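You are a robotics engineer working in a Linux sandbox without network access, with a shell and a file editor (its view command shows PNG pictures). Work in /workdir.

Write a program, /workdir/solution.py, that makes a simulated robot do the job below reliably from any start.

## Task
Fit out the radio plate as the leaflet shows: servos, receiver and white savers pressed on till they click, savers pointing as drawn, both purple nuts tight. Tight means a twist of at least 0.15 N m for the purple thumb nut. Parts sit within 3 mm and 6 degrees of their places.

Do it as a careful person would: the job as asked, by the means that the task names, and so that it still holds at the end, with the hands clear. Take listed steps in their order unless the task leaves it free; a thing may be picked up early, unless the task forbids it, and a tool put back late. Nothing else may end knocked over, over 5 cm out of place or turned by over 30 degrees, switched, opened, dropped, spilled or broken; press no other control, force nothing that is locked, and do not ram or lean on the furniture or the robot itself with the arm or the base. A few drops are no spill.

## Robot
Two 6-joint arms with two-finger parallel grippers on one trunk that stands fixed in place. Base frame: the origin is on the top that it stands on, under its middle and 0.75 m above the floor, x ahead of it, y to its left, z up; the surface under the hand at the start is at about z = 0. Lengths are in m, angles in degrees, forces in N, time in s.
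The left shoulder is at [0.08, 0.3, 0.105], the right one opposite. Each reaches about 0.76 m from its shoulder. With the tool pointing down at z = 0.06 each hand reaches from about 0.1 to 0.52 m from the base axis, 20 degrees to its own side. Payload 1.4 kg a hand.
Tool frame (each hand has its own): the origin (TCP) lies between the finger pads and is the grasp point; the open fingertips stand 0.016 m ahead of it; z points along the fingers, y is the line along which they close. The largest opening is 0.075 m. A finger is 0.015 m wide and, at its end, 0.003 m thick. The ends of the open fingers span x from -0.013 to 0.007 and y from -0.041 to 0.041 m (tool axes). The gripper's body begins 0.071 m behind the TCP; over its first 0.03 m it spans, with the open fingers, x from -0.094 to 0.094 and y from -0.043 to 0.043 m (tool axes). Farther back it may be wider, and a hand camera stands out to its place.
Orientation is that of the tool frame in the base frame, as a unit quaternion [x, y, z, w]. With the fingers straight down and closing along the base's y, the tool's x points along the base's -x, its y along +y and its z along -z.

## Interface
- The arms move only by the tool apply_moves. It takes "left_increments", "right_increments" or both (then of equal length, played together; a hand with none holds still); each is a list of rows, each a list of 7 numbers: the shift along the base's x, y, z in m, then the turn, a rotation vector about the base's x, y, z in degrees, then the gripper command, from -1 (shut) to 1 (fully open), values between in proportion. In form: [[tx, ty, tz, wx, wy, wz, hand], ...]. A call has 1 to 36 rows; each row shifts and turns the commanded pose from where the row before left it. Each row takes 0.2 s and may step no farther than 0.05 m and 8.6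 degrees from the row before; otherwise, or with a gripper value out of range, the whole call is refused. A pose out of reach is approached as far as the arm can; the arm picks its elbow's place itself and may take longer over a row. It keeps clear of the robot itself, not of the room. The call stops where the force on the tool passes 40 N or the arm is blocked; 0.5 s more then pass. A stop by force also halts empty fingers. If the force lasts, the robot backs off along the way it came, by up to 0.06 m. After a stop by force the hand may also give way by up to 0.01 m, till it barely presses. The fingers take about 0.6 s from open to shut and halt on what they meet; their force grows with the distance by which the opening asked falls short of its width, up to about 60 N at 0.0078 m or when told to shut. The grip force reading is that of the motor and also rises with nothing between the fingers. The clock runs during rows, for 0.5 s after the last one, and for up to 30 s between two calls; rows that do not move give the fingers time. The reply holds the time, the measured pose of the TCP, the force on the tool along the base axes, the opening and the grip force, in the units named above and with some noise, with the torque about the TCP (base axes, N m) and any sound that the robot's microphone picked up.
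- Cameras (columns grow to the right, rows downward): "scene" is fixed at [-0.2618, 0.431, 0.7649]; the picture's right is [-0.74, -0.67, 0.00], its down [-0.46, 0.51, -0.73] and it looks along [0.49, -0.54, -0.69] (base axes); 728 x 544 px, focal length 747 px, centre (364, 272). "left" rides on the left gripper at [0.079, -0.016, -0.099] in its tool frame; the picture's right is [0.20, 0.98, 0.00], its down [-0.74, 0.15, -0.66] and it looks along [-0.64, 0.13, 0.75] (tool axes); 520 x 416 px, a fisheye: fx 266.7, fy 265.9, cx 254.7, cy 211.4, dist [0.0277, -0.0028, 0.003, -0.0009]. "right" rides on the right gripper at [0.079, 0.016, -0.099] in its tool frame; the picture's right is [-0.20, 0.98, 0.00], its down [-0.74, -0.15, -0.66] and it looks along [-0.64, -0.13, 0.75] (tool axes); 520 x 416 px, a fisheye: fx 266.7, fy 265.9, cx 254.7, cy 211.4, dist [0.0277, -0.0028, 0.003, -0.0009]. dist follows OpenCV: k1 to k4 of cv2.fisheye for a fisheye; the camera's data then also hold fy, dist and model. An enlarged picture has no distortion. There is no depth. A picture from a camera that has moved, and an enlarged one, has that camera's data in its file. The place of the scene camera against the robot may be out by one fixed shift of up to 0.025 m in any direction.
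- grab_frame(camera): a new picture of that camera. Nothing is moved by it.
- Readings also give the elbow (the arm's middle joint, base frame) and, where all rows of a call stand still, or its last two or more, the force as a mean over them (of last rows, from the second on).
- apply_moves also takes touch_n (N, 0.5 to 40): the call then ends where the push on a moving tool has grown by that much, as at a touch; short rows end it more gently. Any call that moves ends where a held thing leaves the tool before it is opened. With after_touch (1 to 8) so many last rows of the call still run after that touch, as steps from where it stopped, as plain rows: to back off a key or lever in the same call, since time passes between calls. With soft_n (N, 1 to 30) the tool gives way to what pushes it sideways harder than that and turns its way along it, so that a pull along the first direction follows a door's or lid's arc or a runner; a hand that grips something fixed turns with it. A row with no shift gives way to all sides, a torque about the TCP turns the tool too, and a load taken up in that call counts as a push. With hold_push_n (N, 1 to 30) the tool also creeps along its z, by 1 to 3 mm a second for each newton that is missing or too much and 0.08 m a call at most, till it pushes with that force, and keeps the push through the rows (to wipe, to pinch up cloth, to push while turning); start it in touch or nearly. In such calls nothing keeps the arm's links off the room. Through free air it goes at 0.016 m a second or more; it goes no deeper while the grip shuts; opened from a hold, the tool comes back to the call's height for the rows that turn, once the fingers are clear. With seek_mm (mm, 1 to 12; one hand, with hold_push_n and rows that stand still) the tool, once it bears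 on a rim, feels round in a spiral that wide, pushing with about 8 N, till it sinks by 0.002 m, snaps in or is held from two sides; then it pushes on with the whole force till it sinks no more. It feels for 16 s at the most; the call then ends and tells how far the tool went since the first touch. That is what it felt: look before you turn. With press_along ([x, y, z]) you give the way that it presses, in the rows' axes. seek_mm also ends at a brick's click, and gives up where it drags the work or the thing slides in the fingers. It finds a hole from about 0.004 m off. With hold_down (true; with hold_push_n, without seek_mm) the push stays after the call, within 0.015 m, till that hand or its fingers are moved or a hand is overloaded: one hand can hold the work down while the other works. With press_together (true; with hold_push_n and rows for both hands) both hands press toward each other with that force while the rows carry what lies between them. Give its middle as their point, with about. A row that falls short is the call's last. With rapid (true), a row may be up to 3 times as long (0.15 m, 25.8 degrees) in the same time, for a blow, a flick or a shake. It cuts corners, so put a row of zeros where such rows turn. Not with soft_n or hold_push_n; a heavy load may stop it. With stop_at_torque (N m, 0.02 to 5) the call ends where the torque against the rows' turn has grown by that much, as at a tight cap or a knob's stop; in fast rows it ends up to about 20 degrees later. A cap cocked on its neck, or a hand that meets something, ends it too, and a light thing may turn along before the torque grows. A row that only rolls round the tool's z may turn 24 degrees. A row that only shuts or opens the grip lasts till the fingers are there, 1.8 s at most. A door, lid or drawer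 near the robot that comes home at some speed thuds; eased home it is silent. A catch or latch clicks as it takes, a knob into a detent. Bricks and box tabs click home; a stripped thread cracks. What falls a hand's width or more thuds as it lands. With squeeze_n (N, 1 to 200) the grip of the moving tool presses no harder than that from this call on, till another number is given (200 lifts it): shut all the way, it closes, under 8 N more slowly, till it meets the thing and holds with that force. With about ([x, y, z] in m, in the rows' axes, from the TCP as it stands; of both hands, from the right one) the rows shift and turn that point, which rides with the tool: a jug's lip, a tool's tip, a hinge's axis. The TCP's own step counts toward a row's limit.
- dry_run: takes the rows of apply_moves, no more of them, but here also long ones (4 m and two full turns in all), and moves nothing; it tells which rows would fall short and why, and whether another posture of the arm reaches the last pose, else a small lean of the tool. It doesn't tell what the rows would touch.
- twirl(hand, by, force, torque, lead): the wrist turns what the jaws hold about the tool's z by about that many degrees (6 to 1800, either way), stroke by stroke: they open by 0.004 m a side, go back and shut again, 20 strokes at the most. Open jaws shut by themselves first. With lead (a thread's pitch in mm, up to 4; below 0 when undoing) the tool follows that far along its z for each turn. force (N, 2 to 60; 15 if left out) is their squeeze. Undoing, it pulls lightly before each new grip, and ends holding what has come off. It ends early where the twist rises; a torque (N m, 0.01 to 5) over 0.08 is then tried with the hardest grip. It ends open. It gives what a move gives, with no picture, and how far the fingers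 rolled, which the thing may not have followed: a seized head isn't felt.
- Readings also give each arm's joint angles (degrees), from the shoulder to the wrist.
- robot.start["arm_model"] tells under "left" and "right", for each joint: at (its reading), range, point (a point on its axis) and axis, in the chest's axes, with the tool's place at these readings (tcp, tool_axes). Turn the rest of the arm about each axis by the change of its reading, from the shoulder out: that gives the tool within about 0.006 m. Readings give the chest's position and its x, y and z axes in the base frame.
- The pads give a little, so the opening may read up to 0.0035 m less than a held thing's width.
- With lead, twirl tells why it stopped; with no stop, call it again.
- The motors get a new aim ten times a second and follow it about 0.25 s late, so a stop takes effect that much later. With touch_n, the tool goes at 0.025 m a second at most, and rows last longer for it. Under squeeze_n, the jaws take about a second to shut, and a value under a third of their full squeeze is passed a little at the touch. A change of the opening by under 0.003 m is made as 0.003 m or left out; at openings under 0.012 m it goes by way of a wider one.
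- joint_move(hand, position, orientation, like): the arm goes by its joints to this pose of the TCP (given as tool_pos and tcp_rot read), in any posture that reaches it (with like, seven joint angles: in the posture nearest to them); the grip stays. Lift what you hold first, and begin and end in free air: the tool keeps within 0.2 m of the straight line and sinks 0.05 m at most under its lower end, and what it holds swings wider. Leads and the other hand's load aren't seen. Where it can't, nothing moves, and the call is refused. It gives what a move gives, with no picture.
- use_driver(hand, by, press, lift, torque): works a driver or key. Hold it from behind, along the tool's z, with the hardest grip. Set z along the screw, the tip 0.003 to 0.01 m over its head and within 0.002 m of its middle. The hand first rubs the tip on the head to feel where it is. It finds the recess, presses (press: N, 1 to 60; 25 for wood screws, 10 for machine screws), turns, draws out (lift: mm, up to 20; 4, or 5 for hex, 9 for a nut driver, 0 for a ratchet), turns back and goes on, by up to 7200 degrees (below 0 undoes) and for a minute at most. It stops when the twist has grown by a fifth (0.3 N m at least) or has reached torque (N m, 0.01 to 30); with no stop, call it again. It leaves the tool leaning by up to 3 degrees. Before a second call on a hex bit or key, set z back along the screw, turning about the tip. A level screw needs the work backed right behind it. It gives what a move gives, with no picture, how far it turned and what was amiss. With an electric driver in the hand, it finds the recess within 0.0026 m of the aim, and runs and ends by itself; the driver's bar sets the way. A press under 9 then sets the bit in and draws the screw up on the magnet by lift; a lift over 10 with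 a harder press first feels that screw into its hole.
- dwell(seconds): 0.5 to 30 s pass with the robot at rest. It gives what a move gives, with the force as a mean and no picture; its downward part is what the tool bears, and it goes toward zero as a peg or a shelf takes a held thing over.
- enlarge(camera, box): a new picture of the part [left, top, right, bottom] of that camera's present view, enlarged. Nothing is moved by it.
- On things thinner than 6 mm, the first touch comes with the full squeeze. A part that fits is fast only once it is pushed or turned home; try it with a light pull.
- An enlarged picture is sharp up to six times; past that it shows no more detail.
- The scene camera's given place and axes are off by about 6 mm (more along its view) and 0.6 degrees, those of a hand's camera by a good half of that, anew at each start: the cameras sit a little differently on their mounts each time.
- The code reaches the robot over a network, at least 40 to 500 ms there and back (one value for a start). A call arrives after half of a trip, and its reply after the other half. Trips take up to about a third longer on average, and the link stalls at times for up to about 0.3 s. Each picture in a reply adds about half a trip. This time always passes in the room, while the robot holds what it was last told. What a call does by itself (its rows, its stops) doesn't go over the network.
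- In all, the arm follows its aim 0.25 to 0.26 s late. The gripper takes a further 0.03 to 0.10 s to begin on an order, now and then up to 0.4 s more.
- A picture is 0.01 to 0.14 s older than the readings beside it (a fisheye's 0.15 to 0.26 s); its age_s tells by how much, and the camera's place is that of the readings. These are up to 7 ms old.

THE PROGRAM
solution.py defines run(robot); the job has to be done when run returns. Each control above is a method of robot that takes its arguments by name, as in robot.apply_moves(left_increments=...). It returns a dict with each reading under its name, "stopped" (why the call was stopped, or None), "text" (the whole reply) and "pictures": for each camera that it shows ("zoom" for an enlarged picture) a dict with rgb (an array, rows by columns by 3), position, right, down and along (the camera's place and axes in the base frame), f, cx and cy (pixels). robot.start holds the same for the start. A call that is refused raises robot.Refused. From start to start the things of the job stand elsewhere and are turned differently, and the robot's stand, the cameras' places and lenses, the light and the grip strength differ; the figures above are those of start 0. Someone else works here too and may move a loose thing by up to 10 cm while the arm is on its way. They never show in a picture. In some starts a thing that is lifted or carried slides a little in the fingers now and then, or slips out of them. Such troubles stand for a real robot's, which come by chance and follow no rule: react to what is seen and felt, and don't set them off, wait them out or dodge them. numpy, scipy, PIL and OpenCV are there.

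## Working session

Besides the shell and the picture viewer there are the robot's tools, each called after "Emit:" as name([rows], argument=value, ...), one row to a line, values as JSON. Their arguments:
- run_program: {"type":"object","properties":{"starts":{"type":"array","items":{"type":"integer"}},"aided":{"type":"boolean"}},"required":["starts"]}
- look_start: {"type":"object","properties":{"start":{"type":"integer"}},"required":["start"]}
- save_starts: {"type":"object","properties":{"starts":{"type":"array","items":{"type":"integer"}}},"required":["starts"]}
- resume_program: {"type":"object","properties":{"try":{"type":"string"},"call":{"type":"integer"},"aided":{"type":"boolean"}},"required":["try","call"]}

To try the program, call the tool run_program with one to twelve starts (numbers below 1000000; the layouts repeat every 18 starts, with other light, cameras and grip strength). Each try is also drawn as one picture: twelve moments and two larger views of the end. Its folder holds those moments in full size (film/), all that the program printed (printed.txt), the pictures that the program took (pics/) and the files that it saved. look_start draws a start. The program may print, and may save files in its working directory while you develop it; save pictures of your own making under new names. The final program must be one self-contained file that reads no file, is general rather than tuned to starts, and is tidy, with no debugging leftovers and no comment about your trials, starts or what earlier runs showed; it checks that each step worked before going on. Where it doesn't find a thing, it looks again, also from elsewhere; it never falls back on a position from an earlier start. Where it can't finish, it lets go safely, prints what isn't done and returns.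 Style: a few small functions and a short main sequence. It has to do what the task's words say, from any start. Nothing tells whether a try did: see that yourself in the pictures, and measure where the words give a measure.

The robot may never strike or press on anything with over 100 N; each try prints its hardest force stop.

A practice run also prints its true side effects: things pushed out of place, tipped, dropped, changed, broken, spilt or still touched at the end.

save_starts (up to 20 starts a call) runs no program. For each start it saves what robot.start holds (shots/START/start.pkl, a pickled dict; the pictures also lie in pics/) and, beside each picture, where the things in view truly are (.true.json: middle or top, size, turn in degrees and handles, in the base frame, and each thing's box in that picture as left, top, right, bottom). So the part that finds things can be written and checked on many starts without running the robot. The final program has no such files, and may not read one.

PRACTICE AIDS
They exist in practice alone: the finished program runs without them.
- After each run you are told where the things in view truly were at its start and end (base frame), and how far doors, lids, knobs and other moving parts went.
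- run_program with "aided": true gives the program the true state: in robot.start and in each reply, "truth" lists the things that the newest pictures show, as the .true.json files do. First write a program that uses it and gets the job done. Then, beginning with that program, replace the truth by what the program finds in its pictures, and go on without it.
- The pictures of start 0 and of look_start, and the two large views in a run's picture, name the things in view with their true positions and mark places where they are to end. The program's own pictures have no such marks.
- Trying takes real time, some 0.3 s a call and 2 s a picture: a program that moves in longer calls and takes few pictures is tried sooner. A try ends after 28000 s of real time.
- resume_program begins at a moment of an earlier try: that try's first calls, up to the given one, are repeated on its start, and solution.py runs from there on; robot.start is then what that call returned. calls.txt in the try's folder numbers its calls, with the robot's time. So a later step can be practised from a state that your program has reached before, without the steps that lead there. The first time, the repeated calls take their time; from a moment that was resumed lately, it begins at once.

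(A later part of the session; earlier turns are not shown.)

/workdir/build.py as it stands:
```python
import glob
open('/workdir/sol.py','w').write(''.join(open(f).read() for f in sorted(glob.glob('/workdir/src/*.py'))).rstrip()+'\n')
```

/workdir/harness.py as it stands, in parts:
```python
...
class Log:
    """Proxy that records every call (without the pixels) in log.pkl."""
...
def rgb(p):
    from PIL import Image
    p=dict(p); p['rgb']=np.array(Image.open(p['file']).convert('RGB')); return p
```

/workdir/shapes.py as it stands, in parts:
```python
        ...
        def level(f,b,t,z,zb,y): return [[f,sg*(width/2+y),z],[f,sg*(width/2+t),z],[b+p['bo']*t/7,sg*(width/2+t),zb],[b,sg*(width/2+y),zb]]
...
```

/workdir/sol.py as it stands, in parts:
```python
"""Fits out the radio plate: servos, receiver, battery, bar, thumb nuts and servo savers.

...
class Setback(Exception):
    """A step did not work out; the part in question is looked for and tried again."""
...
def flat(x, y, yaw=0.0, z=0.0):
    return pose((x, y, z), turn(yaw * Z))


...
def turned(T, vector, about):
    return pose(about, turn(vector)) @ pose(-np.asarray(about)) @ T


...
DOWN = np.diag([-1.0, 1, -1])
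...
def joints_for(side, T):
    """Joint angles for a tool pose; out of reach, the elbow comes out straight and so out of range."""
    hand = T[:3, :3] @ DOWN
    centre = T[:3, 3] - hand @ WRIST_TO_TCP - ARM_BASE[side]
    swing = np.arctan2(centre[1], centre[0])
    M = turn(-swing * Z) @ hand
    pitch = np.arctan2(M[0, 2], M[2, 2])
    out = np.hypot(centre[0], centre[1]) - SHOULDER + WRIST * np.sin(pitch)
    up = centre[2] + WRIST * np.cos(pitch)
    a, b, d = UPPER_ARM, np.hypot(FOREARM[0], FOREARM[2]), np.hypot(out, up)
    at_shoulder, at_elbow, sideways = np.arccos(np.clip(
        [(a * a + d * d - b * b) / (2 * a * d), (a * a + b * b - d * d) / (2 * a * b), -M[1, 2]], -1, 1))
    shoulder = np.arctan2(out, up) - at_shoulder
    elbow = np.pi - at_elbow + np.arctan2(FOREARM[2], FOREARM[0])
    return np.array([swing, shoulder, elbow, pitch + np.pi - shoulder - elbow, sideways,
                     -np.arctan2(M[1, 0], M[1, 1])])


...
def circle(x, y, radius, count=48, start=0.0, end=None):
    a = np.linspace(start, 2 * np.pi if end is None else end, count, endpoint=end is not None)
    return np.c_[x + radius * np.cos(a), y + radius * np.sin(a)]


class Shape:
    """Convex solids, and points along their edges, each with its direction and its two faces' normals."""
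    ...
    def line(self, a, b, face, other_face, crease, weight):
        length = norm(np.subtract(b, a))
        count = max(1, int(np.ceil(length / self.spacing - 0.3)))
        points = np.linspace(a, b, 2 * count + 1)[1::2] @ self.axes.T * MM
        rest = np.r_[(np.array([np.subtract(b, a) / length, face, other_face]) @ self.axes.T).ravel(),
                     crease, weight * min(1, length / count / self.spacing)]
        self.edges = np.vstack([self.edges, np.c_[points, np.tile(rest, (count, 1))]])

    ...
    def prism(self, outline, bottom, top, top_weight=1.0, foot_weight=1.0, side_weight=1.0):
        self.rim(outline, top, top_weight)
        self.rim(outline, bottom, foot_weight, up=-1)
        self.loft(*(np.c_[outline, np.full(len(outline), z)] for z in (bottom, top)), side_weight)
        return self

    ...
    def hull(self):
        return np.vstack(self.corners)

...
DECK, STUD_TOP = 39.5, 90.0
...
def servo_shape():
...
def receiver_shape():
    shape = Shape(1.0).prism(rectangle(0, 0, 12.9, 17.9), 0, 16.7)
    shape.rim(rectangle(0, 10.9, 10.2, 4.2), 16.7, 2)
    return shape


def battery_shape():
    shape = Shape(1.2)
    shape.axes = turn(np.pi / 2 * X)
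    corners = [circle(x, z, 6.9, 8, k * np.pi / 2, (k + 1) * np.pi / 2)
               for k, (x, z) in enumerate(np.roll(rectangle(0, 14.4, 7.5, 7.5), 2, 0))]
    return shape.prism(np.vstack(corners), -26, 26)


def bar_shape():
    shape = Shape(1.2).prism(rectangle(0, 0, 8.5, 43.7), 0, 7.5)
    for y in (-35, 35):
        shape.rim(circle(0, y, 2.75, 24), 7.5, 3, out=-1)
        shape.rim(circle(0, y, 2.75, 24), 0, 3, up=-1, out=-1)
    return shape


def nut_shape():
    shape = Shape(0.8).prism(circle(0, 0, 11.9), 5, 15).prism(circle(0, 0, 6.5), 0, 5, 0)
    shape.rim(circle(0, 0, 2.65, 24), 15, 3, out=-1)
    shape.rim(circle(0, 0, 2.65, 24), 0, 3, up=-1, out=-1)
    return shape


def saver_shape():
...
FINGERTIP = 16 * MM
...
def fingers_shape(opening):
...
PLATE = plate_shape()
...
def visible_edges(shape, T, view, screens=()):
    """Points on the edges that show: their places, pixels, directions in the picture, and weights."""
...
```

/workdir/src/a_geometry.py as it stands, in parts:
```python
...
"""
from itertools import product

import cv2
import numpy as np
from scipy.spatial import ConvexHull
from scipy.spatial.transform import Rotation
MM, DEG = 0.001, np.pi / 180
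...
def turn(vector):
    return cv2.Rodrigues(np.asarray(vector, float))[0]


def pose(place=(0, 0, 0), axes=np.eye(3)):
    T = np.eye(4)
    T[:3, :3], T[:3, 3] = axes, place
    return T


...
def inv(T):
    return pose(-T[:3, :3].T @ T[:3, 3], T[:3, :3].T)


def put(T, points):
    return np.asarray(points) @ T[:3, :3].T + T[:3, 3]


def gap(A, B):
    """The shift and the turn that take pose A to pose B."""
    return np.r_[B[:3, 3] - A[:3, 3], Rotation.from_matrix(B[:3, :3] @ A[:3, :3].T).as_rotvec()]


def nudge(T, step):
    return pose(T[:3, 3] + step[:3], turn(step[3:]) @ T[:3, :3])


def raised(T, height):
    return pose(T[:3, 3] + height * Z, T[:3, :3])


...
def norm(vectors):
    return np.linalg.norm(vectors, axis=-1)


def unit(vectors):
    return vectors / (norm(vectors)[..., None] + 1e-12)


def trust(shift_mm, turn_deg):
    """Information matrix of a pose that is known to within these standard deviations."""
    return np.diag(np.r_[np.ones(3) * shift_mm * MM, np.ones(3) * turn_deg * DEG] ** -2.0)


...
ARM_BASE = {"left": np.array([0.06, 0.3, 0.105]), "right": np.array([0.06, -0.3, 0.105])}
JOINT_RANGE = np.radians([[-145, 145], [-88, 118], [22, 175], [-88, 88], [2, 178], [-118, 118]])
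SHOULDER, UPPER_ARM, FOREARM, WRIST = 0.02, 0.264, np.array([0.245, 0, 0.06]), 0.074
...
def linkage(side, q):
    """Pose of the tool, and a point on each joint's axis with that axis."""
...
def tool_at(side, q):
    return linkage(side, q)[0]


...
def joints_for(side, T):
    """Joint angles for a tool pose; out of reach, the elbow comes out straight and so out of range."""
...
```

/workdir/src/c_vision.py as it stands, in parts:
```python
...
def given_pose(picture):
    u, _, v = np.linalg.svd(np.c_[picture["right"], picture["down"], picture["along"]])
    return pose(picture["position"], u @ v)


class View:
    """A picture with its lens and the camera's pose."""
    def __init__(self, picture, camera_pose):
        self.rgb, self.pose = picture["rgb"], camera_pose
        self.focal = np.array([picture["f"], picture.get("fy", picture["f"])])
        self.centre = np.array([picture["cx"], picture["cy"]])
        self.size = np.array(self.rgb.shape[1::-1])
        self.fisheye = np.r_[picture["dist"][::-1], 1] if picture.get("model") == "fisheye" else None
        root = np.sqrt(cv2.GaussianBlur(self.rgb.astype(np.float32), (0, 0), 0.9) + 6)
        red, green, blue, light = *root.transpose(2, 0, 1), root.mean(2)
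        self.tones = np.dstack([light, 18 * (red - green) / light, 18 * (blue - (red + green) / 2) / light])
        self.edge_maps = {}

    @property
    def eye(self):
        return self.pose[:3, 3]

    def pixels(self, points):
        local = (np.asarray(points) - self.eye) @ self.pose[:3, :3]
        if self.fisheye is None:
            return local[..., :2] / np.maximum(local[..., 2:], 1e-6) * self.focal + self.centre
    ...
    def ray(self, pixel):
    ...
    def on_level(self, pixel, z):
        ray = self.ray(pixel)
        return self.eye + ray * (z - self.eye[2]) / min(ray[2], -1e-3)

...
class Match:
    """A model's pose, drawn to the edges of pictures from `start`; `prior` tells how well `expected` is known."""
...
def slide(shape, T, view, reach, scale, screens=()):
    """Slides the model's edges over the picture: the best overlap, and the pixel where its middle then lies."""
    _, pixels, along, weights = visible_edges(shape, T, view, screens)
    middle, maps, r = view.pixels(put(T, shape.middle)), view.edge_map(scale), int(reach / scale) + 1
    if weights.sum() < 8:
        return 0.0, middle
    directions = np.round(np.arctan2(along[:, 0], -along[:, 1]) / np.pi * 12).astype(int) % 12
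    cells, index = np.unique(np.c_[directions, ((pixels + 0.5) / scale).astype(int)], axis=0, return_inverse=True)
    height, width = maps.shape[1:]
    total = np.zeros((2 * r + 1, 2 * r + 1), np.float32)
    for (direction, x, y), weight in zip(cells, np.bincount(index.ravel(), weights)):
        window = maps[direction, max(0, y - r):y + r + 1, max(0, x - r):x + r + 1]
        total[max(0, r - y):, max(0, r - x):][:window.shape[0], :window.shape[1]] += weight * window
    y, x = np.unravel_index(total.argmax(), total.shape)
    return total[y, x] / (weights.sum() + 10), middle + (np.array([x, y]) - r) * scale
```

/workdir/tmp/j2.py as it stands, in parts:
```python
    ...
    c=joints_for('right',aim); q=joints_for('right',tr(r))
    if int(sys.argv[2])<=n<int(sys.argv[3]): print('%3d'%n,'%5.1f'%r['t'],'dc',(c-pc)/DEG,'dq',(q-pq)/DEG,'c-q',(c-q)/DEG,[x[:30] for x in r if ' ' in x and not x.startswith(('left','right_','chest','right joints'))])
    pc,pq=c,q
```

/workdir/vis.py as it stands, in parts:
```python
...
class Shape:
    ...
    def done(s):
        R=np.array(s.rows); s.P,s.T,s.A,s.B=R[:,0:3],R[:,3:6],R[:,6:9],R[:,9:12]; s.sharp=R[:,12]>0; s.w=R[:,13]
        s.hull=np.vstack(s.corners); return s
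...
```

View /workdir/tmp/a.png

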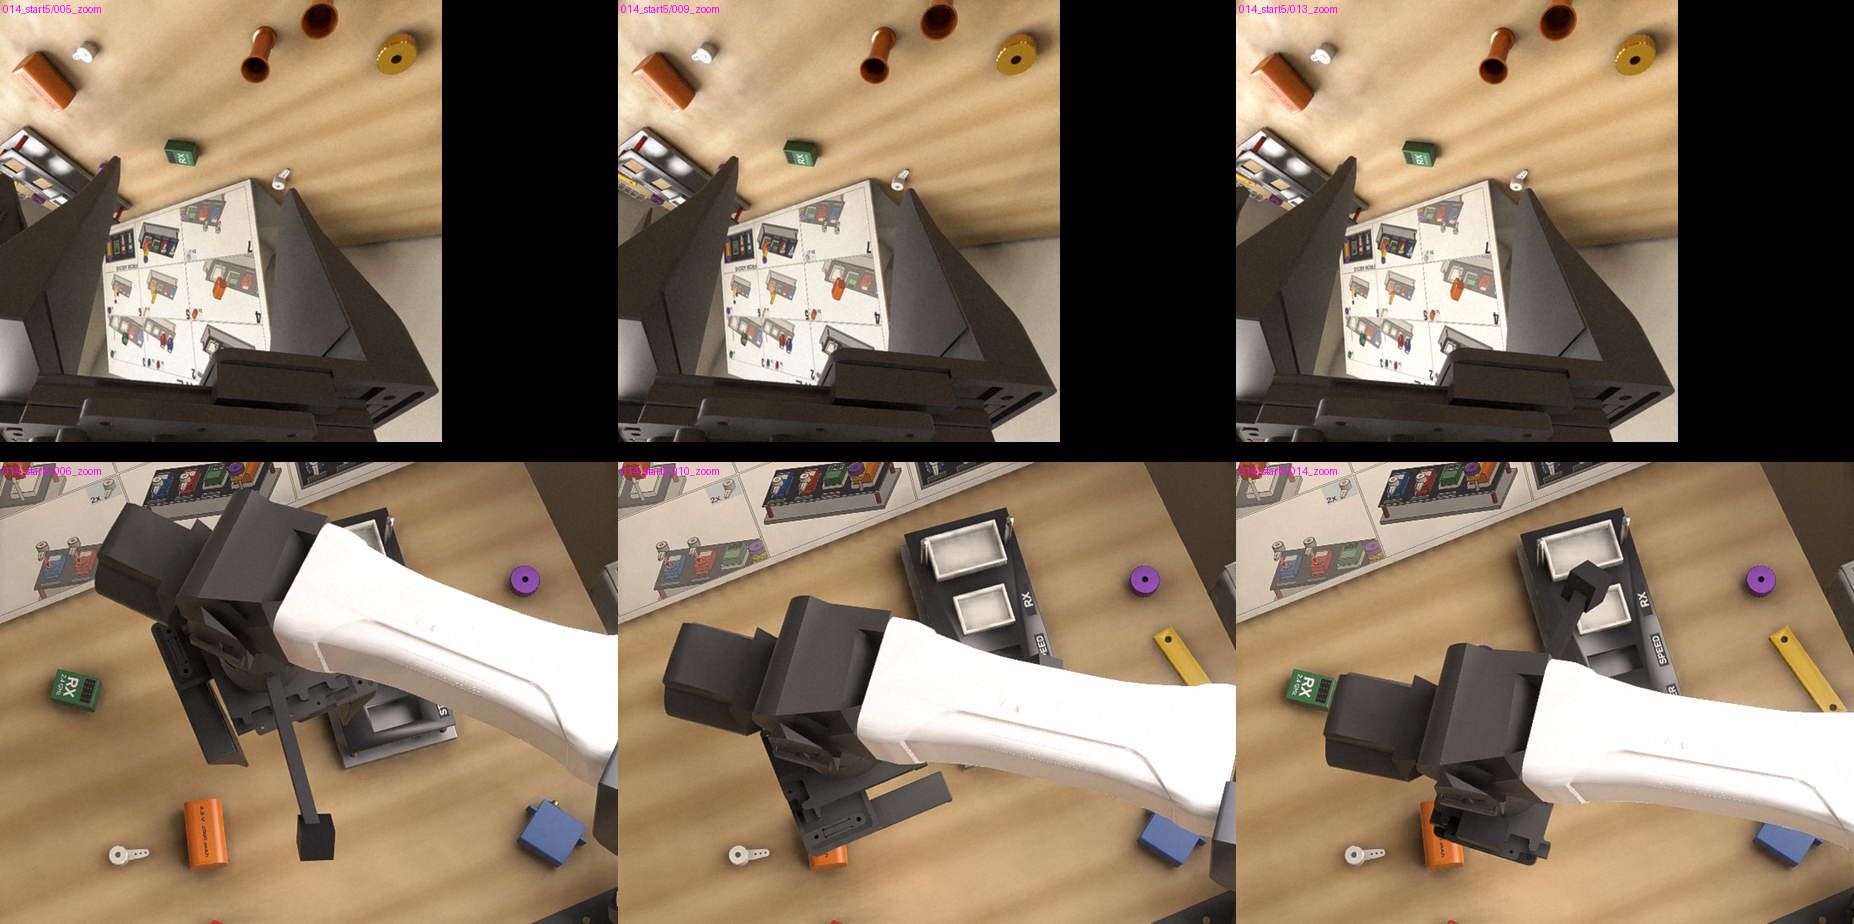

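```bash
cd /workdir && python3 - <<'E'
s=open('src/a_geometry.py').read()
s=s.replace("from itertools import product\n","from functools import cached_property, lru_cache\nfrom itertools import product\n")
open('src/a_geometry.py','w').write(s)
s=open('src/c_vision.py').read()
s=s.replace('''        root = np.sqrt(cv2.GaussianBlur(self.rgb.astype(np.float32), (0, 0), 0.9) + 6)
        red, green, blue, light = *root.transpose(2, 0, 1), root.mean(2)
        self.tones = np.dstack([light, 18 * (red - green) / light, 18 * (blue - (red + green) / 2) / light])
        self.edge_maps = {}
''','''        self.edge_maps = {}

    @cached_property
    def tones(self):
        """Lightness, redness and blueness."""
        root = np.sqrt(cv2.GaussianBlur(self.rgb.astype(np.float32), (0, 0), 0.9) + 6)
        red, green, blue, light = *root.transpose(2, 0, 1), root.mean(2)
        return np.dstack([light, 18 * (red - green) / light, 18 * (blue - (red + green) / 2) / light])
''')
s=s.replace("    height, width = maps.shape[1:]\n","")
s+='''def recognise(shape, guesses, view, reach, prior, screens=(), finalists=4):
    """The best match among guessed poses, each of which may be off sideways by `reach` metres."""
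    pixels_per_metre = view.focal[0] / norm(put(guesses[0], shape.middle) - view.eye)
    scale = int(np.clip(pixels_per_metre * np.ptp(shape.hull, axis=0).max() / 45, 1, 6))
    ranked = []
    for T in guesses:
        overlap, pixel = slide(shape, T, view, reach * pixels_per_metre, scale, screens)
        middle = put(T, shape.middle)
        ranked.append((overlap, pose(view.on_level(pixel, middle[2]) - middle) @ T))
    ranked.sort(key=lambda entry: -entry[0])
    return max((Match([(shape, view)], T, prior, screens=screens) for _, T in ranked[:finalists]),
               key=lambda match: match.score)


'''
open('src/c_vision.py','w').write(s)
E
cat > src/d_arm.py <<'E'
# ---------------------------------------------------------------- one arm with its camera

FULL_OPENING = 0.075
JOINT_PLAY = np.radians([[-0.42, -0.95, -1.2, -0.5, -0.6, -0.62], [0.42, 0.65, 0.7, 0.7, 0.6, 0.62]])
GIVE = 4.0


def between(a, b, step):
    """Evenly spaced joint angles from a (left out) to b."""
    return list(np.linspace(a, b, int(np.abs(b - a).max() / step) + 2)[1:])


class Arm:
    """Works in true poses: the joints' offsets are allowed for, and so is their friction."""

    def __init__(self, robot, side):
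        self.robot, self.side, self.reply = robot, side, robot.start
        self.offsets, self.opening, self.heard = np.zeros(6), FULL_OPENING, ""
        self.aim = self.read_pose = self.pose_in(robot.start)
        self.lens = robot.start["pictures"][side]
        self.given_mount = self.mount = inv(self.read_pose) @ given_pose(self.lens)

    def pose_in(self, reply):
        return pose(reply[self.side + "_tool_pos"], Rotation.from_quat(reply[self.side + "_tcp_rot"]).as_matrix())

    def call(self, control, **arguments):
        self.reply = getattr(self.robot, control)(**arguments)
        self.read_pose = self.pose_in(self.reply)
        return self.reply

    @property
    def joints(self):
        return joints_for(self.side, self.read_pose) + self.offsets

    @property
    def tool(self):
        return tool_at(self.side, self.joints)

    @property
    def width(self):
        return self.reply[self.side + "_width"]

    @property
    def fingers(self):
        return fingers_shape(self.width), self.tool

    def reaches(self, T, margin=4 * DEG):
        """Joint angles for a tool pose, or None."""
        q = joints_for(self.side, T)
        read = q - self.offsets
        return q if np.all((read > JOINT_RANGE[:, 0] + margin) & (read < JOINT_RANGE[:, 1] - margin)) else None

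    def play(self, rows, **options):
        grip = 2 * self.opening / FULL_OPENING - 1
        return self.call("apply_moves", **{self.side + "_increments": [[*row, grip] for row in rows]}, **options)

    def send(self, commands, **options):
        """Plays joint commands; tells whether all of them ran."""
        rows = []
        for q in commands:
            step = gap(self.aim, tool_at(self.side, q - self.offsets))
            count = int(max(norm(step[:3]) / 0.045, norm(step[3:]) / (8 * DEG))) + 1
            rows += [np.r_[step[:3], step[3:] / DEG] / count] * count
            self.aim = nudge(self.aim, step)
        for first in range(0, len(rows), 36):
            if self.play(rows[first:first + 36], **options)["stopped"]:
                self.aim = self.read_pose
                return False
        return True

    def follow(self, path, **options):
        """Moves through true joint angles. A joint first gives a little, then slips, so its command leads it."""
        q = self.joints
        lead = joints_for(self.side, self.aim) + self.offsets - q
        low, high = np.minimum(JOINT_PLAY[0], lead), np.maximum(JOINT_PLAY[1], lead)
        commands = []
        for step in np.diff([q, *path], axis=0):
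            if np.abs(step).max() > DEG:
                low, high = JOINT_PLAY
            q, lead = q + step, np.clip(lead + GIVE * step, low, high)
            commands.append(q + lead)
        return self.send(commands + commands[-1:] * 3, **options)

    def glide(self, T, pace=6 * MM, **options):
        """Moves the tool in a straight line."""
        start = self.tool
        step = gap(start, T)
        count = int(max(norm(step[:3]) / pace, norm(step[3:]) / (3 * DEG))) + 1
        return self.follow([joints_for(self.side, nudge(start, step * (k + 1) / count)) for k in range(count)], **options)

    def settle(self, T, tolerance=0.7 * MM, tries=6):
        """Corrects the joints till the tool is at T."""
        for _ in range(tries):
            error = gap(self.tool, T)
            if norm(error[:3] * [1, 1, 0.5]) < tolerance and norm(error[3:]) < tolerance / 0.06:
                return True
            self.glide(T)
        return False

    def grip(self, opening, **options):
        self.opening = min(opening, FULL_OPENING)
        self.play(np.zeros((3, 6)), **options)

    def view(self, picture):
        self.read_pose = given_pose(picture) @ inv(self.given_mount)
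        return View(picture, self.tool @ self.mount)

    def zoom(self, points, margin):
        """An enlarged picture of these points and `margin` metres around them."""
        whole = View(self.lens, self.tool @ self.mount)
        return self.view(enlarged(self.robot, self.side, whole, points, margin))

    def find_mount(self):
        """Finds how the camera sits on the hand from the outline of the fingers."""
        sightings = []
        for opening in (0.015, 0.042, FULL_OPENING):
            self.grip(opening)
            shape = fingers_shape(self.width)
            tips = shape.hull[shape.hull[:, 2] > -0.02]
            picture = enlarged(self.robot, self.side, View(self.lens, self.mount), tips, 8 * MM)
            sightings.append((shape, View(picture, self.mount)))
        shape, view = sightings[0]
        guesses = [pose(self.mount[:3, 2] * depth * MM) for depth in (-10, -5, 0, 5, 10)]
        starts = [recognise(shape, [T], view, 10 * MM, trust(4, 0.3)).pose for T in guesses]
        match = max((Match(sightings, T, trust(4, 0.3), np.eye(4)) for T in starts), key=lambda match: match.score)
        self.mount = inv(match.pose) @ self.mount
        return match


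def enlarged(robot, camera, whole, points, margin):
    pixels = whole.pixels(points).clip(0, whole.size - 1)
    half = np.ptp(pixels, axis=0).max() / 2 + margin * whole.focal[0] / norm(np.mean(points, axis=0) - whole.eye)
    half = np.clip(half, 42, whole.size[1] / 2 - 1)
    middle = ((pixels.min(0) + pixels.max(0)) / 2).clip(half, whole.size - 1 - half)
    return robot.enlarge(camera=camera, box=[int(v) for v in (*middle - half, *middle + half)])["pictures"]["zoom"]


E
cat > src/e_room.py <<'E'
# ---------------------------------------------------------------- keeping clear of things

CELL, GRID_START, GRID_SIZE = 2 * MM, np.array([-0.3, -0.9]), np.array([560, 850])
GRID = np.dstack([*np.meshgrid(*(GRID_START[k] + CELL * np.arange(GRID_SIZE[k]) for k in (0, 1)), indexing="ij"),
                  np.zeros(GRID_SIZE)])
ROBOT_BODY = (Shape(1e3).prism(circle(0, 0, 50, 16), 0, 110).prism(circle(0, 0, 32, 16), 0, 800)
              .prism(circle(60, 300, 48, 16), 0, 150).prism(circle(60, -300, 48, 16), 0, 150))
HAND_BODY = MM * np.array([*product(np.linspace(-94, 6, 6), np.linspace(-45, 45, 5), [-71]),
                           *product((78, 100), (-30, 0, 30), (-94, -120)),
                           *((x, y, z) for x, y in circle(-44, 0, 40, 8) for z in (-120, -190))])


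def cells(points):
    return tuple(((points[:, :2] - GRID_START) / CELL).round().astype(int).clip(0, GRID_SIZE - 1).T)


def disc(radius):
    return cv2.getStructuringElement(cv2.MORPH_ELLIPSE, (2 * round(radius / CELL) + 1,) * 2)


def height_map(things):
    heights = np.zeros(GRID_SIZE, np.float32)
    for top, corners in sorted(((put(T, c)[:, 2].max(), put(T, c)) for shape, T in things for c in shape.corners),
                               key=lambda entry: entry[0]):
        cv2.fillConvexPoly(heights, cv2.convexHull(np.int32(cells(corners)[::-1]).T.copy()), float(top))
    return heights


@lru_cache
def hand_points(opening):
    points = [HAND_BODY]
    for sections in (finger_sections(opening, sign) for sign in (1, -1)):
        points += [np.linspace(a, b, 6).reshape(-1, 3) * MM for a, b in zip(sections, sections[1:])]
    return np.vstack(points)


class Obstacles:
    """Known things as a height map. What is not seen to be bare table counts as a heap that may be there."""

    def __init__(self, things, bare):
        self.known = height_map([(ROBOT_BODY, np.eye(4)), *things])
        self.near = cv2.dilate(self.known, disc(12 * MM)) + 12 * MM
        depth = distance_transform_edt(~bare, sampling=(0.3 * CELL, CELL))
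        self.unseen = np.where(depth > 0, 0.03 + depth + depth ** 2 / 0.01, 0)
        self.room = distance_transform_edt(bare & (self.known == 0), sampling=CELL)

    def risk(self, side, q, points):
        """How deep the arm, with these points in the tool's frame, is in known things, and how risky it stands."""
        T, joints, axes = linkage(side, q)
        points = put(T, points)
        upper_arm = unit(joints[2] - joints[1])
        from_upper_arm = norm(points - joints[1] - np.outer(((points - joints[1]) @ upper_arm).clip(0, UPPER_ARM), upper_arm))
        bulges = [joint + way * 0.045 * axes[1] - 0.03 * Z for joint in (joints[2], joints[4] - 0.07 * axes[4])
                  for way in (1, -1)]
        points = np.vstack([points, bulges])
        at, height = cells(points), points[:, 2]
        unseen = self.unseen[cells(np.maximum(points, [0.14, -9, -9]))]
        return (max((self.known[at] - height).max(), 0.045 - from_upper_arm.min()),
                (self.near[at] - height).clip(0).sum() / 0.2 + (unseen - height).clip(0, 0.08).sum() / 0.05)


def lifted(arm, q, height):
    """Joint angles that bring the tool up to a height, leaning it outward as far as that takes."""
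    T = tool_at(arm.side, q)
    T = raised(T, max(0, height - T[2, 3]))
    for lean, pull in product(range(0, 50, 5), (0, 0.02, 0.05)):
        swing = turn(q[0] * Z)
        higher = arm.reaches(pose(T[:3, 3] - pull * swing[:, 0], turn(-lean * DEG * swing[:, 1]) @ T[:3, :3]))
        if higher is not None:
            return higher
    return q


def route(arm, goal, obstacles, points):
    """The least risky of a few ways to the goal: direct, lifted, and by way of a posture over the work."""
    start, ways = arm.joints, []
    for height in (0, 0.09, 0.13, 0.17, 0.22):
        first, last = lifted(arm, start, height), lifted(arm, goal, height)
        ways.append([first, last])
        for swing in ((first[0] + last[0]) / 2, np.copysign(0.5, -ARM_BASE[arm.side][1])):
            hub = np.r_[swing, 0, 85 * DEG, 70 * DEG, 90 * DEG]
            ways.append([first, np.r_[hub, first[5]], np.r_[hub, last[5]], last])
            ways.append([first, np.r_[hub, (first[5] + last[5]) / 2], last])

    def path(way):
        stops = [start, *way, goal]
        return [q for a, b in zip(stops, stops[1:]) if np.abs(a - b).max() > 0.1 * DEG for q in between(a, b, 4 * DEG)]

    def cost(steps):
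        depth, risk = np.array([obstacles.risk(arm.side, q, points) for q in steps]).T
        return (depth.clip(0) / MM).sum() + risk.sum() + 0.02 * len(steps)

    return min((path(way) or [goal] for way in ways), key=cost)


E
sed -i 's/^from scipy.spatial import ConvexHull/from scipy.ndimage import distance_transform_edt\nfrom scipy.spatial import ConvexHull/' src/a_geometry.py
python3 build.py && python3 -c "import sol"
```

```text
(no output)
```

```bash
cd /workdir && cat > src/f_parts.py <<'E'
# ---------------------------------------------------------------- the parts and how they can be held

UPRIGHT = np.eye(4)
ON_ITS_SIDE = [pose((-way * 19 * MM, 0, 10 * MM), turn(way * np.pi / 2 * Y)) for way in (1, -1)]


class Grasp:
    """A pose of the tool in a part's frame. The fingertips straddle `point` and stay `floor` above the table."""

    def __init__(self, rest, point, heading, tilt, width, floor):
        axes = turn(heading * DEG * Z) @ turn(tilt * DEG * Y) @ DOWN
        tip = np.r_[put(rest, np.array(point) * MM)[:2], (floor + 6 * abs(np.sin(tilt * DEG))) * MM]
        self.pose = inv(rest) @ pose(tip - axes @ [-MM, 0, FINGERTIP], axes)
        self.rest, self.tilt, self.width = rest, tilt, width * MM
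        self.opening = min(self.width + 16 * MM, FULL_OPENING)


def grasps(rest, point, headings, width, floor, tilts=(0, -12, 12, -24, 24)):
    return [Grasp(rest, point, heading, tilt, width, floor) for heading in headings for tilt in tilts]


class Part:
    """`symmetry` counts the turns at which it looks the same; `entry` is how far it goes down into its place."""

    def __init__(self, name, shape, holds, symmetry, entry, rests=()):
        self.name, self.shape, self.grasps, self.symmetry = name, shape, holds, symmetry
        self.entry, self.rests = entry * MM, [UPRIGHT, *rests]
        self.pose = self.place = None

    def twins(self, T):
        return [T @ flat(0, 0, 2 * np.pi * k / self.symmetry) for k in range(self.symmetry)]

    def rest_of(self, T):
        return max(self.rests, key=lambda rest: rest[2, :3] @ T[2, :3])

    def levelled(self, T):
        """The nearest pose in which the part lies level."""
        M = T[:3, :3] @ self.rest_of(T)[:3, :3].T
        axes = turn(np.arctan2(M[1, 0] - M[0, 1], M[0, 0] + M[1, 1]) * Z) @ self.rest_of(T)[:3, :3]
        return pose(put(T, self.shape.middle) - axes @ self.shape.middle, axes)


def servo(colour):
    holds = grasps(UPRIGHT, (0, 2, 0), (90, 270), 20, 28.5)
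    for rest in ON_ITS_SIDE:
        holds += grasps(rest, (0, 0, 27.1), (0, 180), 54, 2.5, (0, -15, 15, -30, 30, -40, 40, -45, 45))
    return Part(colour + " servo", servo_shape(), holds, 1, 26, ON_ITS_SIDE)


def receiver():
    holds = grasps(UPRIGHT, (0, 0, 0), (90, 270), 26, 9.5) + grasps(UPRIGHT, (0, 0, 0), (0, 180), 36, 9.5)
    return Part("green receiver", receiver_shape(), holds, 1, 7.7)


def battery():
    return Part("orange battery", battery_shape(), grasps(UPRIGHT, (0, 0, 0), (90, 270), 29, 12.5), 2, 10.8)


def bar():
    return Part("yellow bar", bar_shape(), grasps(UPRIGHT, (0, 0, 0), (90, 270), 17.5, 1.5), 2, 21.5)


def nut():
    return Part("purple nut", nut_shape(), grasps(UPRIGHT, (0, 0, 0), range(0, 360, 30), 24, 5), 12, 13.5)


def saver():
    return Part("white saver", saver_shape(), grasps(UPRIGHT, (0, 0, 0), range(0, 360, 30), 15, 4.5), 1, 4)


def in_plate(x, y, z):
    return pose(np.array([x, y, z]) * MM)


# ---------------------------------------------------------------- choosing grasps

REGRASP_COST = 10.0


def stance_cost(arm, T, grasp, obstacles, lift):
    """What speaks against holding the tool at T and `lift` above it; infinite if that cannot be done."""
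    low = arm.reaches(T) if T[2, 2] < -0.6 else None
    high = None if low is None else arm.reaches(raised(T, lift))
    if high is None:
        return np.inf
    depth, risk = obstacles.risk(arm.side, low, hand_points(grasp.opening))
    slack = np.minimum([low, high] - JOINT_RANGE[:, 0], JOINT_RANGE[:, 1] - [low, high]).min(0)
    return np.inf if depth > 0 else risk + (1 - slack / (15 * DEG)).clip(0).sum() * 3 + (1 + T[2, 2]) * 5


def leaning(arm, T, angle):
    """The tool pose leaned about the fingertips so that the arm need not stretch as far."""
    tip = put(T, FINGERTIP * Z)
    return turned(T, angle * unit(np.cross(tip - ARM_BASE[arm.side], Z)), tip)


def free_spots(obstacles, count=7):
    """Roomy places on the table, some way apart."""
    spots = np.array(list(product(np.arange(0.16, 0.42, 0.02), np.arange(-0.5, 0.2, 0.02), [0])))
    room, chosen = obstacles.room[cells(spots)], []
    for spot in spots[np.argsort(-room)][np.sort(-room) < -0.04]:
        if all(norm(spot - other) > 0.07 for other in chosen):
            chosen.append(spot)
    return chosen[:count]


def plan(arms, part, goal, obstacles):
    """The first move of the best way to the goal, with stops on the table to turn the part or change hands.

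    Gives the arm, the grasp, the lean at picking, and where to take the part (None for the goal)."""
    holds = list(product(arms, part.grasps))
    leans = np.array([0, 5, 10]) * DEG
    picks = np.array([[stance_cost(arm, leaning(arm, part.pose @ grasp.pose, lean), grasp, obstacles, 0.03) + lean / DEG * 2
                       if grasp.rest is part.rest_of(part.pose) else np.inf for lean in leans] for arm, grasp in holds])
    endings = np.array([min(stance_cost(arm, T @ grasp.pose, grasp, obstacles, part.entry + 0.015) for T in part.twins(goal))
                        if grasp.rest is UPRIGHT and grasp.tilt == 0 else np.inf for arm, grasp in holds])
    onward, stops = endings, [None] * len(holds)
    if (picks.min(1) + endings).min() > REGRASP_COST:
        rests = [UPRIGHT] + [rest for rest in part.rests[1:] if rest is part.rest_of(part.pose)]
        places = [flat(*spot[:2], yaw * DEG) @ rest for spot in free_spots(obstacles) for rest in rests
                  for yaw in range(0, 360 // part.symmetry, 15)]
        there = np.array([[stance_cost(arm, T @ grasp.pose, grasp, obstacles, 0.03) for arm, grasp in holds] for T in places])
        made_for = np.array([[grasp.rest is part.rest_of(T) for _, grasp in holds] for T in places])
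        for _ in range(3 if places else 0):
            by_stop = there + np.where(made_for, there + onward, np.inf).min(1)[:, None] + REGRASP_COST
            onward = np.minimum(endings, by_stop.min(0))
            stops = [None if end <= cost else places[k] for end, cost, k in zip(endings, by_stop.min(0), by_stop.argmin(0))]
    best = np.argmin(picks.min(1) + onward)
    if not np.isfinite(picks[best].min() + onward[best]):
        raise Setback("no way to take it to its place")
    return *holds[best], leans[picks[best].argmin()], stops[best]


E
cat > src/g_job.py <<'E'
# ---------------------------------------------------------------- the bench: what is known, and how to look

ON_TABLE, IN_HAND = trust((6, 6, 3), (0.8, 0.8, 8)), trust((4, 0.5, 4), (1.5, 6, 1.5))


class Bench:
    """The arms, the plate and the parts. The joints' offsets and the plate's pose are estimated together."""

    def __init__(self, robot, parts):
        self.robot, self.parts = robot, parts
        self.arms = [Arm(robot, "right"), Arm(robot, "left")]
        self.state = np.zeros(15)
        self.doubt = np.diag(np.r_[np.full(12, 2.5 * DEG), 0.03, 0.03, 5 * DEG] ** 2)
        self.plate_found, self.calibrated = False, []
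        self.bare = np.zeros(GRID_SIZE, bool)
        self.random = np.random.default_rng(0)

    @property
    def plate(self):
        return flat(*self.state[12:])

    def things(self, without=None, plate=None):
        plate = self.plate if plate is None else plate
        known = [(PLATE, plate)] if self.plate_found else []
        return known + [(part.shape, part.pose if part.place is None else plate @ part.place)
                        for part in self.parts if part is not without and part.pose is not None]

    def obstacles(self, without=None):
        return Obstacles(self.things(without), self.bare)

    def travel(self, arm, T, part=None, held=None):
        goal = arm.reaches(T, margin=DEG)
        if goal is None:
            raise Setback("out of reach")
        points = hand_points(arm.opening if part is None else round(arm.width, 3))
        if part is not None:
            points = np.vstack([points, put(held, part.shape.hull)])
        if not arm.follow(route(arm, goal, self.obstacles(part), points)):
            raise Setback("the move was stopped: " + arm.reply["stopped"])

    def vantage(self, arm, target, distance, roll=None):
        """A safe tool pose from which the hand's camera sees the target ahead of the fingers."""
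        obstacles, choices = self.obstacles(), []
        for _ in range(500):
            tilt, ahead = np.r_[self.random.normal(0, 22 * DEG, 2), 0], self.random.uniform(0.09, 0.36)
            axes = turn(tilt) @ turn(self.random.uniform(0, 2 * np.pi) * Z) @ DOWN
            T = pose(target - axes @ [0.01, 0, ahead], axes)
            q = arm.reaches(T, margin=8 * DEG)
            if q is not None and T[2, 3] > 0.12:
                depth, risk = obstacles.risk(arm.side, q, hand_points(FULL_OPENING))
                wish = abs(q[5] - (arm.joints[5] if roll is None else roll)) / (25 * DEG) + abs(ahead - distance) / 0.04
                choices.append((wish + norm(tilt) / (20 * DEG) + 5 * risk + 1e3 * (depth > -0.03), T))
        if not choices:
            raise Setback("no place to look from")
        return min(choices, key=lambda choice: choice[0])[1]

    def learn(self, arm, plate_seen):
        """Kalman update from the plate as the arm has just seen it."""
        joints = slice(6 * self.arms.index(arm), 6 * self.arms.index(arm) + 6)
        reading, tool_on_plate = arm.joints - arm.offsets, inv(plate_seen) @ arm.tool

        def error(x):
            return gap(tool_at(arm.side, reading + x[joints]), flat(*x[12:]) @ tool_on_plate)

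        x, noise = self.state, np.linalg.inv(trust(0.7, 0.25))
        for k in range(4):
            J = np.array([(error(x + 1e-6 * e) - error(x)) / 1e-6 for e in np.eye(15)]).T
            if k == 0 and error(x) @ np.linalg.solve(J @ self.doubt @ J.T + noise, error(x)) > 60:
                self.unsettle_plate(0.02)
            gain = self.doubt @ J.T @ np.linalg.inv(J @ self.doubt @ J.T + noise)
            x = self.state - gain @ (error(x) + J @ (self.state - x))
        self.state, self.doubt, arm.offsets = x, self.doubt - gain @ J @ self.doubt, x[joints]
        return arm.tool @ inv(tool_on_plate)

    def unsettle_plate(self, shift):
        self.doubt[12:, 12:] += np.diag([shift, shift, shift / 0.1]) ** 2

    def see_plate(self, arm, reach=0.008, screens=()):
        """The plate's pose as this arm's camera has it."""
        view = arm.zoom(put(self.plate, PLATE.hull), reach)
        screens = [arm.fingers, *screens, *(thing for thing in self.things()[1:] if thing[1][2, 3] > 0.012)]
        rough = reach > 0.015
        guesses = [raised(self.plate, z) @ flat(0, 0, yaw * DEG) for yaw in (0, -4, 4, -8, 8)[:1 + 4 * rough]
                   for z in (0, -0.012, 0.012)[:1 + 2 * rough]]
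        match = recognise(PLATE, guesses, view, reach, trust(15, 4) if rough else trust(4, 1), screens)
        if match.score < 0.4 or match.support < 60:
            raise Setback("the plate is not where it was")
        return self.learn(arm, match.pose)

    def calibrate(self, arm):
        for roll, distance, reach in ((0, 0.2, 0.06), (-45, 0.16, 0.04), (-90, 0.12, 0.02), (10, 0.12, 0.02),
                                      (50, 0.2, 0.02), (90, 0.12, 0.02)):
            self.travel(arm, self.vantage(arm, put(self.plate, DECK * MM * Z), distance, roll * DEG))
            self.see_plate(arm, reach)
        self.calibrated.append(arm)

    def see_loose(self, arm, part, reach=0.02):
        view = arm.zoom(put(part.pose, part.shape.hull), reach)
        middle = put(part.pose, part.shape.middle)
        guesses = [turned(part.pose, yaw * DEG * Z, middle) for yaw in (0, -8, 8)]
        match = recognise(part.shape, guesses, view, reach, ON_TABLE, [arm.fingers])
        if match.score < 0.45:
            raise Setback("it is not where it was")
        return part.levelled(match.pose)

    def see_held(self, arm, part, held):
        """The part's pose in the tool's frame."""
        view = arm.zoom(put(arm.tool @ held, part.shape.hull), 6 * MM)
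        view.pose = arm.mount
        screens = [(fingers_shape(arm.width), np.eye(4))]
        starts = [nudge(held, np.array([x * MM, 0, z * MM, 0, pitch * DEG, 0]))
                  for x, z, pitch in ((0, 0, 0), (2, 0, 0), (-2, 0, 0), (0, 2, 0), (0, -2, 0), (0, 0, 5), (0, 0, -5))]
        match = max((Match([(part.shape, view)], T, IN_HAND, held, screens) for T in starts), key=lambda match: match.score)
        if match.score < 0.4:
            raise Setback("it is not in the fingers as it should be")
        return match.pose


# ---------------------------------------------------------------- picking and placing

def pick(bench, arm, part, grasp, lean):
    """Takes the part and lifts it; gives its pose in the tool's frame."""
    arm.opening = grasp.opening
    bench.travel(arm, raised(leaning(arm, part.pose @ grasp.pose, lean), 0.03))
    part.pose = bench.see_loose(arm, part)
    T = leaning(arm, part.pose @ grasp.pose, lean)
    arm.settle(raised(T, 0.025), 1.5 * MM)
    arm.glide(T)
    arm.settle(T, 1.0 * MM, 4)
    arm.grip(0)
    if abs(arm.width - grasp.width + MM) > 3 * MM:
        raise Setback("the grasp missed")
    arm.glide(raised(arm.tool, 0.03))
    return bench.see_held(arm, part, inv(grasp.pose))


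def set_down(bench, arm, part, grasp, held, T):
    bench.travel(arm, raised(T, 0.03) @ inv(held), part, held)
    held = bench.see_held(arm, part, held)
    arm.glide(raised(T, 0.006) @ inv(held))
    arm.glide(raised(T, -0.003) @ inv(held), 3 * MM)
    part.pose = T
    arm.grip(grasp.opening)
    arm.glide(raised(arm.tool, 0.033))


E
cat > dev.py <<'E'
"""Development hooks: logging, overlays and truth-based stand-ins."""
import sys,time,os; sys.path.insert(0,'/workdir')
import sol
from sol import *
from harness import Log
from PIL import Image
np.set_printoptions(precision=1,suppress=True,linewidth=200)
U=np.r_[[MM]*3,[DEG]*3]
class S: n=0; robot=None
def say(*a): print('[%d]'%S.robot.n,*a,flush=True)
def overlay(tag,view,items,screens=()):
    img=view.rgb.copy()
    for shape,T in items:
        for u in visible_edges(shape,T,view,screens)[1]: cv2.circle(img,tuple(np.round(u*16).astype(int)),10,(0,255,0),-1,cv2.LINE_AA,4)
    cv2.putText(img,'%d %s'%(S.robot.n,tag),(3,16),0,.55,(255,0,255),2)
    os.makedirs('ov',exist_ok=True); Image.fromarray(img).save('ov/%04d_%s.jpg'%(S.robot.n,tag.split()[0]),quality=85)
best={}
_M=Match.__init__
def M(self,sightings,start,prior,expected=None,screens=(),**k):
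    _M(self,sightings,start,prior,expected,screens,**k)
    if 'm' not in best or self.score>best['m'].score: best.update(m=self,s=sightings,screens=screens)
Match.__init__=M
def watch(cls,name,show):
    f=getattr(cls,name)
    def g(*a,**k):
        best.clear(); out=None; t=time.time()
        try:
            out=f(*a,**k); return out
        finally:
            if 'm' in best:
                m=best['m']; shape,view=best['s'][0]; overlay('%s %.2f'%(name,m.score),view,[(shape,m.pose)],best['screens'])
                say(name,'score %.2f/%d'%(m.score,m.support),'' if out is None else show(out,*a),'%.1fs'%(time.time()-t))
    setattr(cls,name,g)
watch(Arm,'find_mount',lambda o,arm:gap(arm.given_mount,arm.mount)/U)
watch(Bench,'see_plate',lambda o,b,arm,*a:(gap(b.plate,o)/U,b.state[12:]/[MM,MM,DEG],arm.offsets/DEG))
watch(Bench,'see_loose',lambda o,b,arm,part,*a:gap(part.pose,o)/U)
watch(Bench,'see_held',lambda o,b,arm,part,held:gap(held,o)/U)
_call=Arm.call
PLAIN=('left','right_','chest','t:','right joints','left joints')
def call(self,control,**k):
    r=_call(self,control,**k); extra=[l for l in r['text'].split('\n') if not l.startswith(PLAIN)]
    if extra: say('  >>',control,' | '.join(extra))
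    return r
Arm.call=call
def wrap(robot):
    S.robot=Log(robot); return S.robot
def truth_poses(robot,parts,items=None):
    items=list(robot.start['truth'] if items is None else items); out={}
    for part in parts:
        key=part.name.split()[0]
        for t in items:
            if t['name'].startswith(key):
                items.remove(t)
                R=turn((t['yaw']+70)*DEG*Z)@ON_ITS_SIDE[1][:3,:3] if t['tilt']>45 else turn(t['yaw']*DEG*Z)
                out[part]=pose(t['centre']-R@part.shape.middle,R); break
    return out
def cheat(bench,robot):
    t=[t for t in robot.start['truth'] if t['name']=='radio plate'][0]
    bench.state[12:]=t['centre'][0],t['centre'][1],t['yaw']*DEG; bench.plate_found=True
    for part,T in truth_poses(robot,bench.parts).items(): part.pose=T
    P=np.array([p.pose[:3,3] for p in bench.parts if p.pose is not None])
    bench.bare=(GRID[...,0]<max(.46,P[:,0].max()+.03))&(GRID[...,1]>P[:,1].min()-.05)&(GRID[...,1]<.5)
def tell(robot,*keys):
    r=robot.grab_frame(camera='scene')
    say('truth',[(t['name'][:9],t['centre'],t['yaw'],t['tilt']) for t in r['truth'] if t['name'].startswith(keys)])
E
python3 build.py && python3 -c "import dev" && cat > solution.py <<'E'
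import sys; sys.path.insert(0,'/workdir')
from dev import *
def run(robot):
    robot=wrap(robot)
    parts=[servo('blue'),servo('red'),receiver(),battery(),bar(),nut(),nut(),saver(),saver()]
    bench=Bench(robot,parts); cheat(bench,robot); arm=bench.arms[0]
    arm.find_mount(); bench.calibrate(arm)
    for part,place in ((parts[0],in_plate(-74,0,13.5)),(parts[2],in_plate(14,0,39.5)),(parts[3],in_plate(66,0,39.5))):
        for k in range(4):
            t=time.time(); _,grasp,lean,stop=plan([arm],part,bench.plate@place,bench.obstacles(part)); say(part.name,'plan',grasp.tilt,lean,None if stop is None else stop[:3,3]/MM,'%.1fs'%(time.time()-t))
            held=pick(bench,arm,part,grasp,lean); say('width',arm.width)
            if stop is None: break
            set_down(bench,arm,part,grasp,held,stop); tell(robot,part.name[:4])
        goal=min(part.twins(place),key=lambda P:stance_cost(arm,bench.plate@P@inv(held),grasp,bench.obstacles(part),.02))
        bench.travel(arm,raised(bench.plate@goal,part.entry+.012)@inv(held),part,held)
        for h in (.010,.003):
            held=bench.see_held(arm,part,held); plate=bench.see_plate(arm,screens=[(part.shape,arm.tool@held)])
            say('off',gap(plate@goal,arm.tool@held)/U)
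            T=raised(plate@goal,part.entry+h)@inv(held); arm.glide(T,3*MM); arm.settle(T,.5*MM); say('settled',gap(plate@goal,arm.tool@held)/U)
        for d in np.arange(1,part.entry/MM+14,3):
            arm.glide(raised(plate@goal,part.entry-d*MM)@inv(held),2*MM); say(d,gap(plate@goal,arm.tool@held)/U,arm.reply['right_contact_force'])
        arm.grip(grasp.width+.008); arm.glide(raised(arm.tool,.04)); part.place=goal; tell(robot,part.name[:4],'radio')
E
```

```text
(no output)
```

Emit:
run_program(starts=[12], aided=true)

```text
start 12: the program crashed; ended at 9 s after 8 calls; force stops 0; side effects: none; picture: runs/015_start12/film.png
truly, at the start (base frame, m): radio plate middle [0.187, -0.089, 0.045], turned -114.0 degrees; orange battery pack middle [0.329, -0.06, 0.015], turned 92.0 degrees; yellow battery bar middle [0.343, -0.348, 0.004], turned -99.0 degrees; blue servo middle [0.325, -0.135, 0.01], turned 28.0 degrees; white servo saver middle [0.42, -0.322, 0.006], turned 78.0 degrees; red servo middle [0.32, 0.078, 0.01], turned 41.0 degrees; white servo saver middle [0.182, 0.067, 0.006], turned -138.0 degrees; green receiver middle [0.36, -0.235, 0.009], turned 0.0 degrees; purple thumb nut middle [0.338, 0.006, 0.008], turned 51.0 degrees; purple thumb nut middle [0.489, -0.354, 0.008], turned 131.0 degrees; intake trumpet middle [0.409, 0.273, 0.021], turned -90.0 degrees; intake trumpet middle [0.405, 0.325, 0.021], turned -90.0 degrees; intake trumpet middle [0.405, 0.221, 0.021], turned -90.0 degrees; brass thumb nut middle [0.47, 0.31, 0.008], turned -90.0 degrees; cylinder head middle [0.324, 0.25, 0.017], turned -90.0 degrees; brass thumb nut middle [0.47, 0.245, 0.008], turned -90.0 degrees
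truly, at the end (base frame, m): radio plate middle [0.187, -0.089, 0.045], turned -114.0 degrees; orange battery pack middle [0.329, -0.06, 0.015], turned 92.0 degrees; yellow battery bar middle [0.343, -0.348, 0.004], turned -99.0 degrees; blue servo middle [0.325, -0.135, 0.01], turned 28.0 degrees; white servo saver middle [0.42, -0.322, 0.006], turned 78.0 degrees; red servo middle [0.32, 0.078, 0.01], turned 41.0 degrees; white servo saver middle [0.182, 0.067, 0.006], turned -138.0 degrees; green receiver middle [0.36, -0.235, 0.009], turned 0.0 degrees; purple thumb nut middle [0.338, 0.006, 0.008], turned 51.0 degrees; purple thumb nut middle [0.489, -0.354, 0.008], turned 131.0 degrees; intake trumpet middle [0.409, 0.273, 0.021], turned -90.0 degrees; intake trumpet middle [0.405, 0.325, 0.021], turned -90.0 degrees; intake trumpet middle [0.405, 0.221, 0.021], turned -90.0 degrees; brass thumb nut middle [0.47, 0.31, 0.008], turned -90.0 degrees; cylinder head middle [0.324, 0.25, 0.017], turned -90.0 degrees; brass thumb nut middle [0.47, 0.245, 0.008], turned -90.0 degrees
[6] find_mount score 0.00/0 [-63672.7  -9565.7  48403.8      0.       0.       0. ] 3.7s
[8] see_plate score 0.00/0  0.9s
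Traceback (most recent call last):
  File "solution.py", line 7, in run
    arm.find_mount(); bench.calibrate(arm)
                      ~~~~~~~~~~~~~~~^^^^^
  File "/workdir/sol.py", line 895, in calibrate
    self.see_plate(arm, reach)
    ~~~~~~~~~~~~~~^^^^^^^^^^^^
  File "/workdir/dev.py", line 28, in g
    out=f(*a,**k); return out
  File "/workdir/sol.py", line 888, in see_plate
    raise Setback("the plate is not where it was")
sol.Setback: the plate is not where it was
```

```bash
cd /workdir && python3 - <<'E'
s=open('src/c_vision.py').read()
s=s.replace('''        return self.eye + ray * (z - self.eye[2]) / min(ray[2], -1e-3)''','''        return self.eye + ray / max(ray[2] / (z - self.eye[2]), 0.1)''')
open('src/c_vision.py','w').write(s)
E
python3 build.py; wc -l src/*
```

```text
  125 src/a_geometry.py
  147 src/b_shapes.py
  164 src/c_vision.py
  137 src/d_arm.py
   95 src/e_room.py
  133 src/f_parts.py
  146 src/g_job.py
  947 total
```

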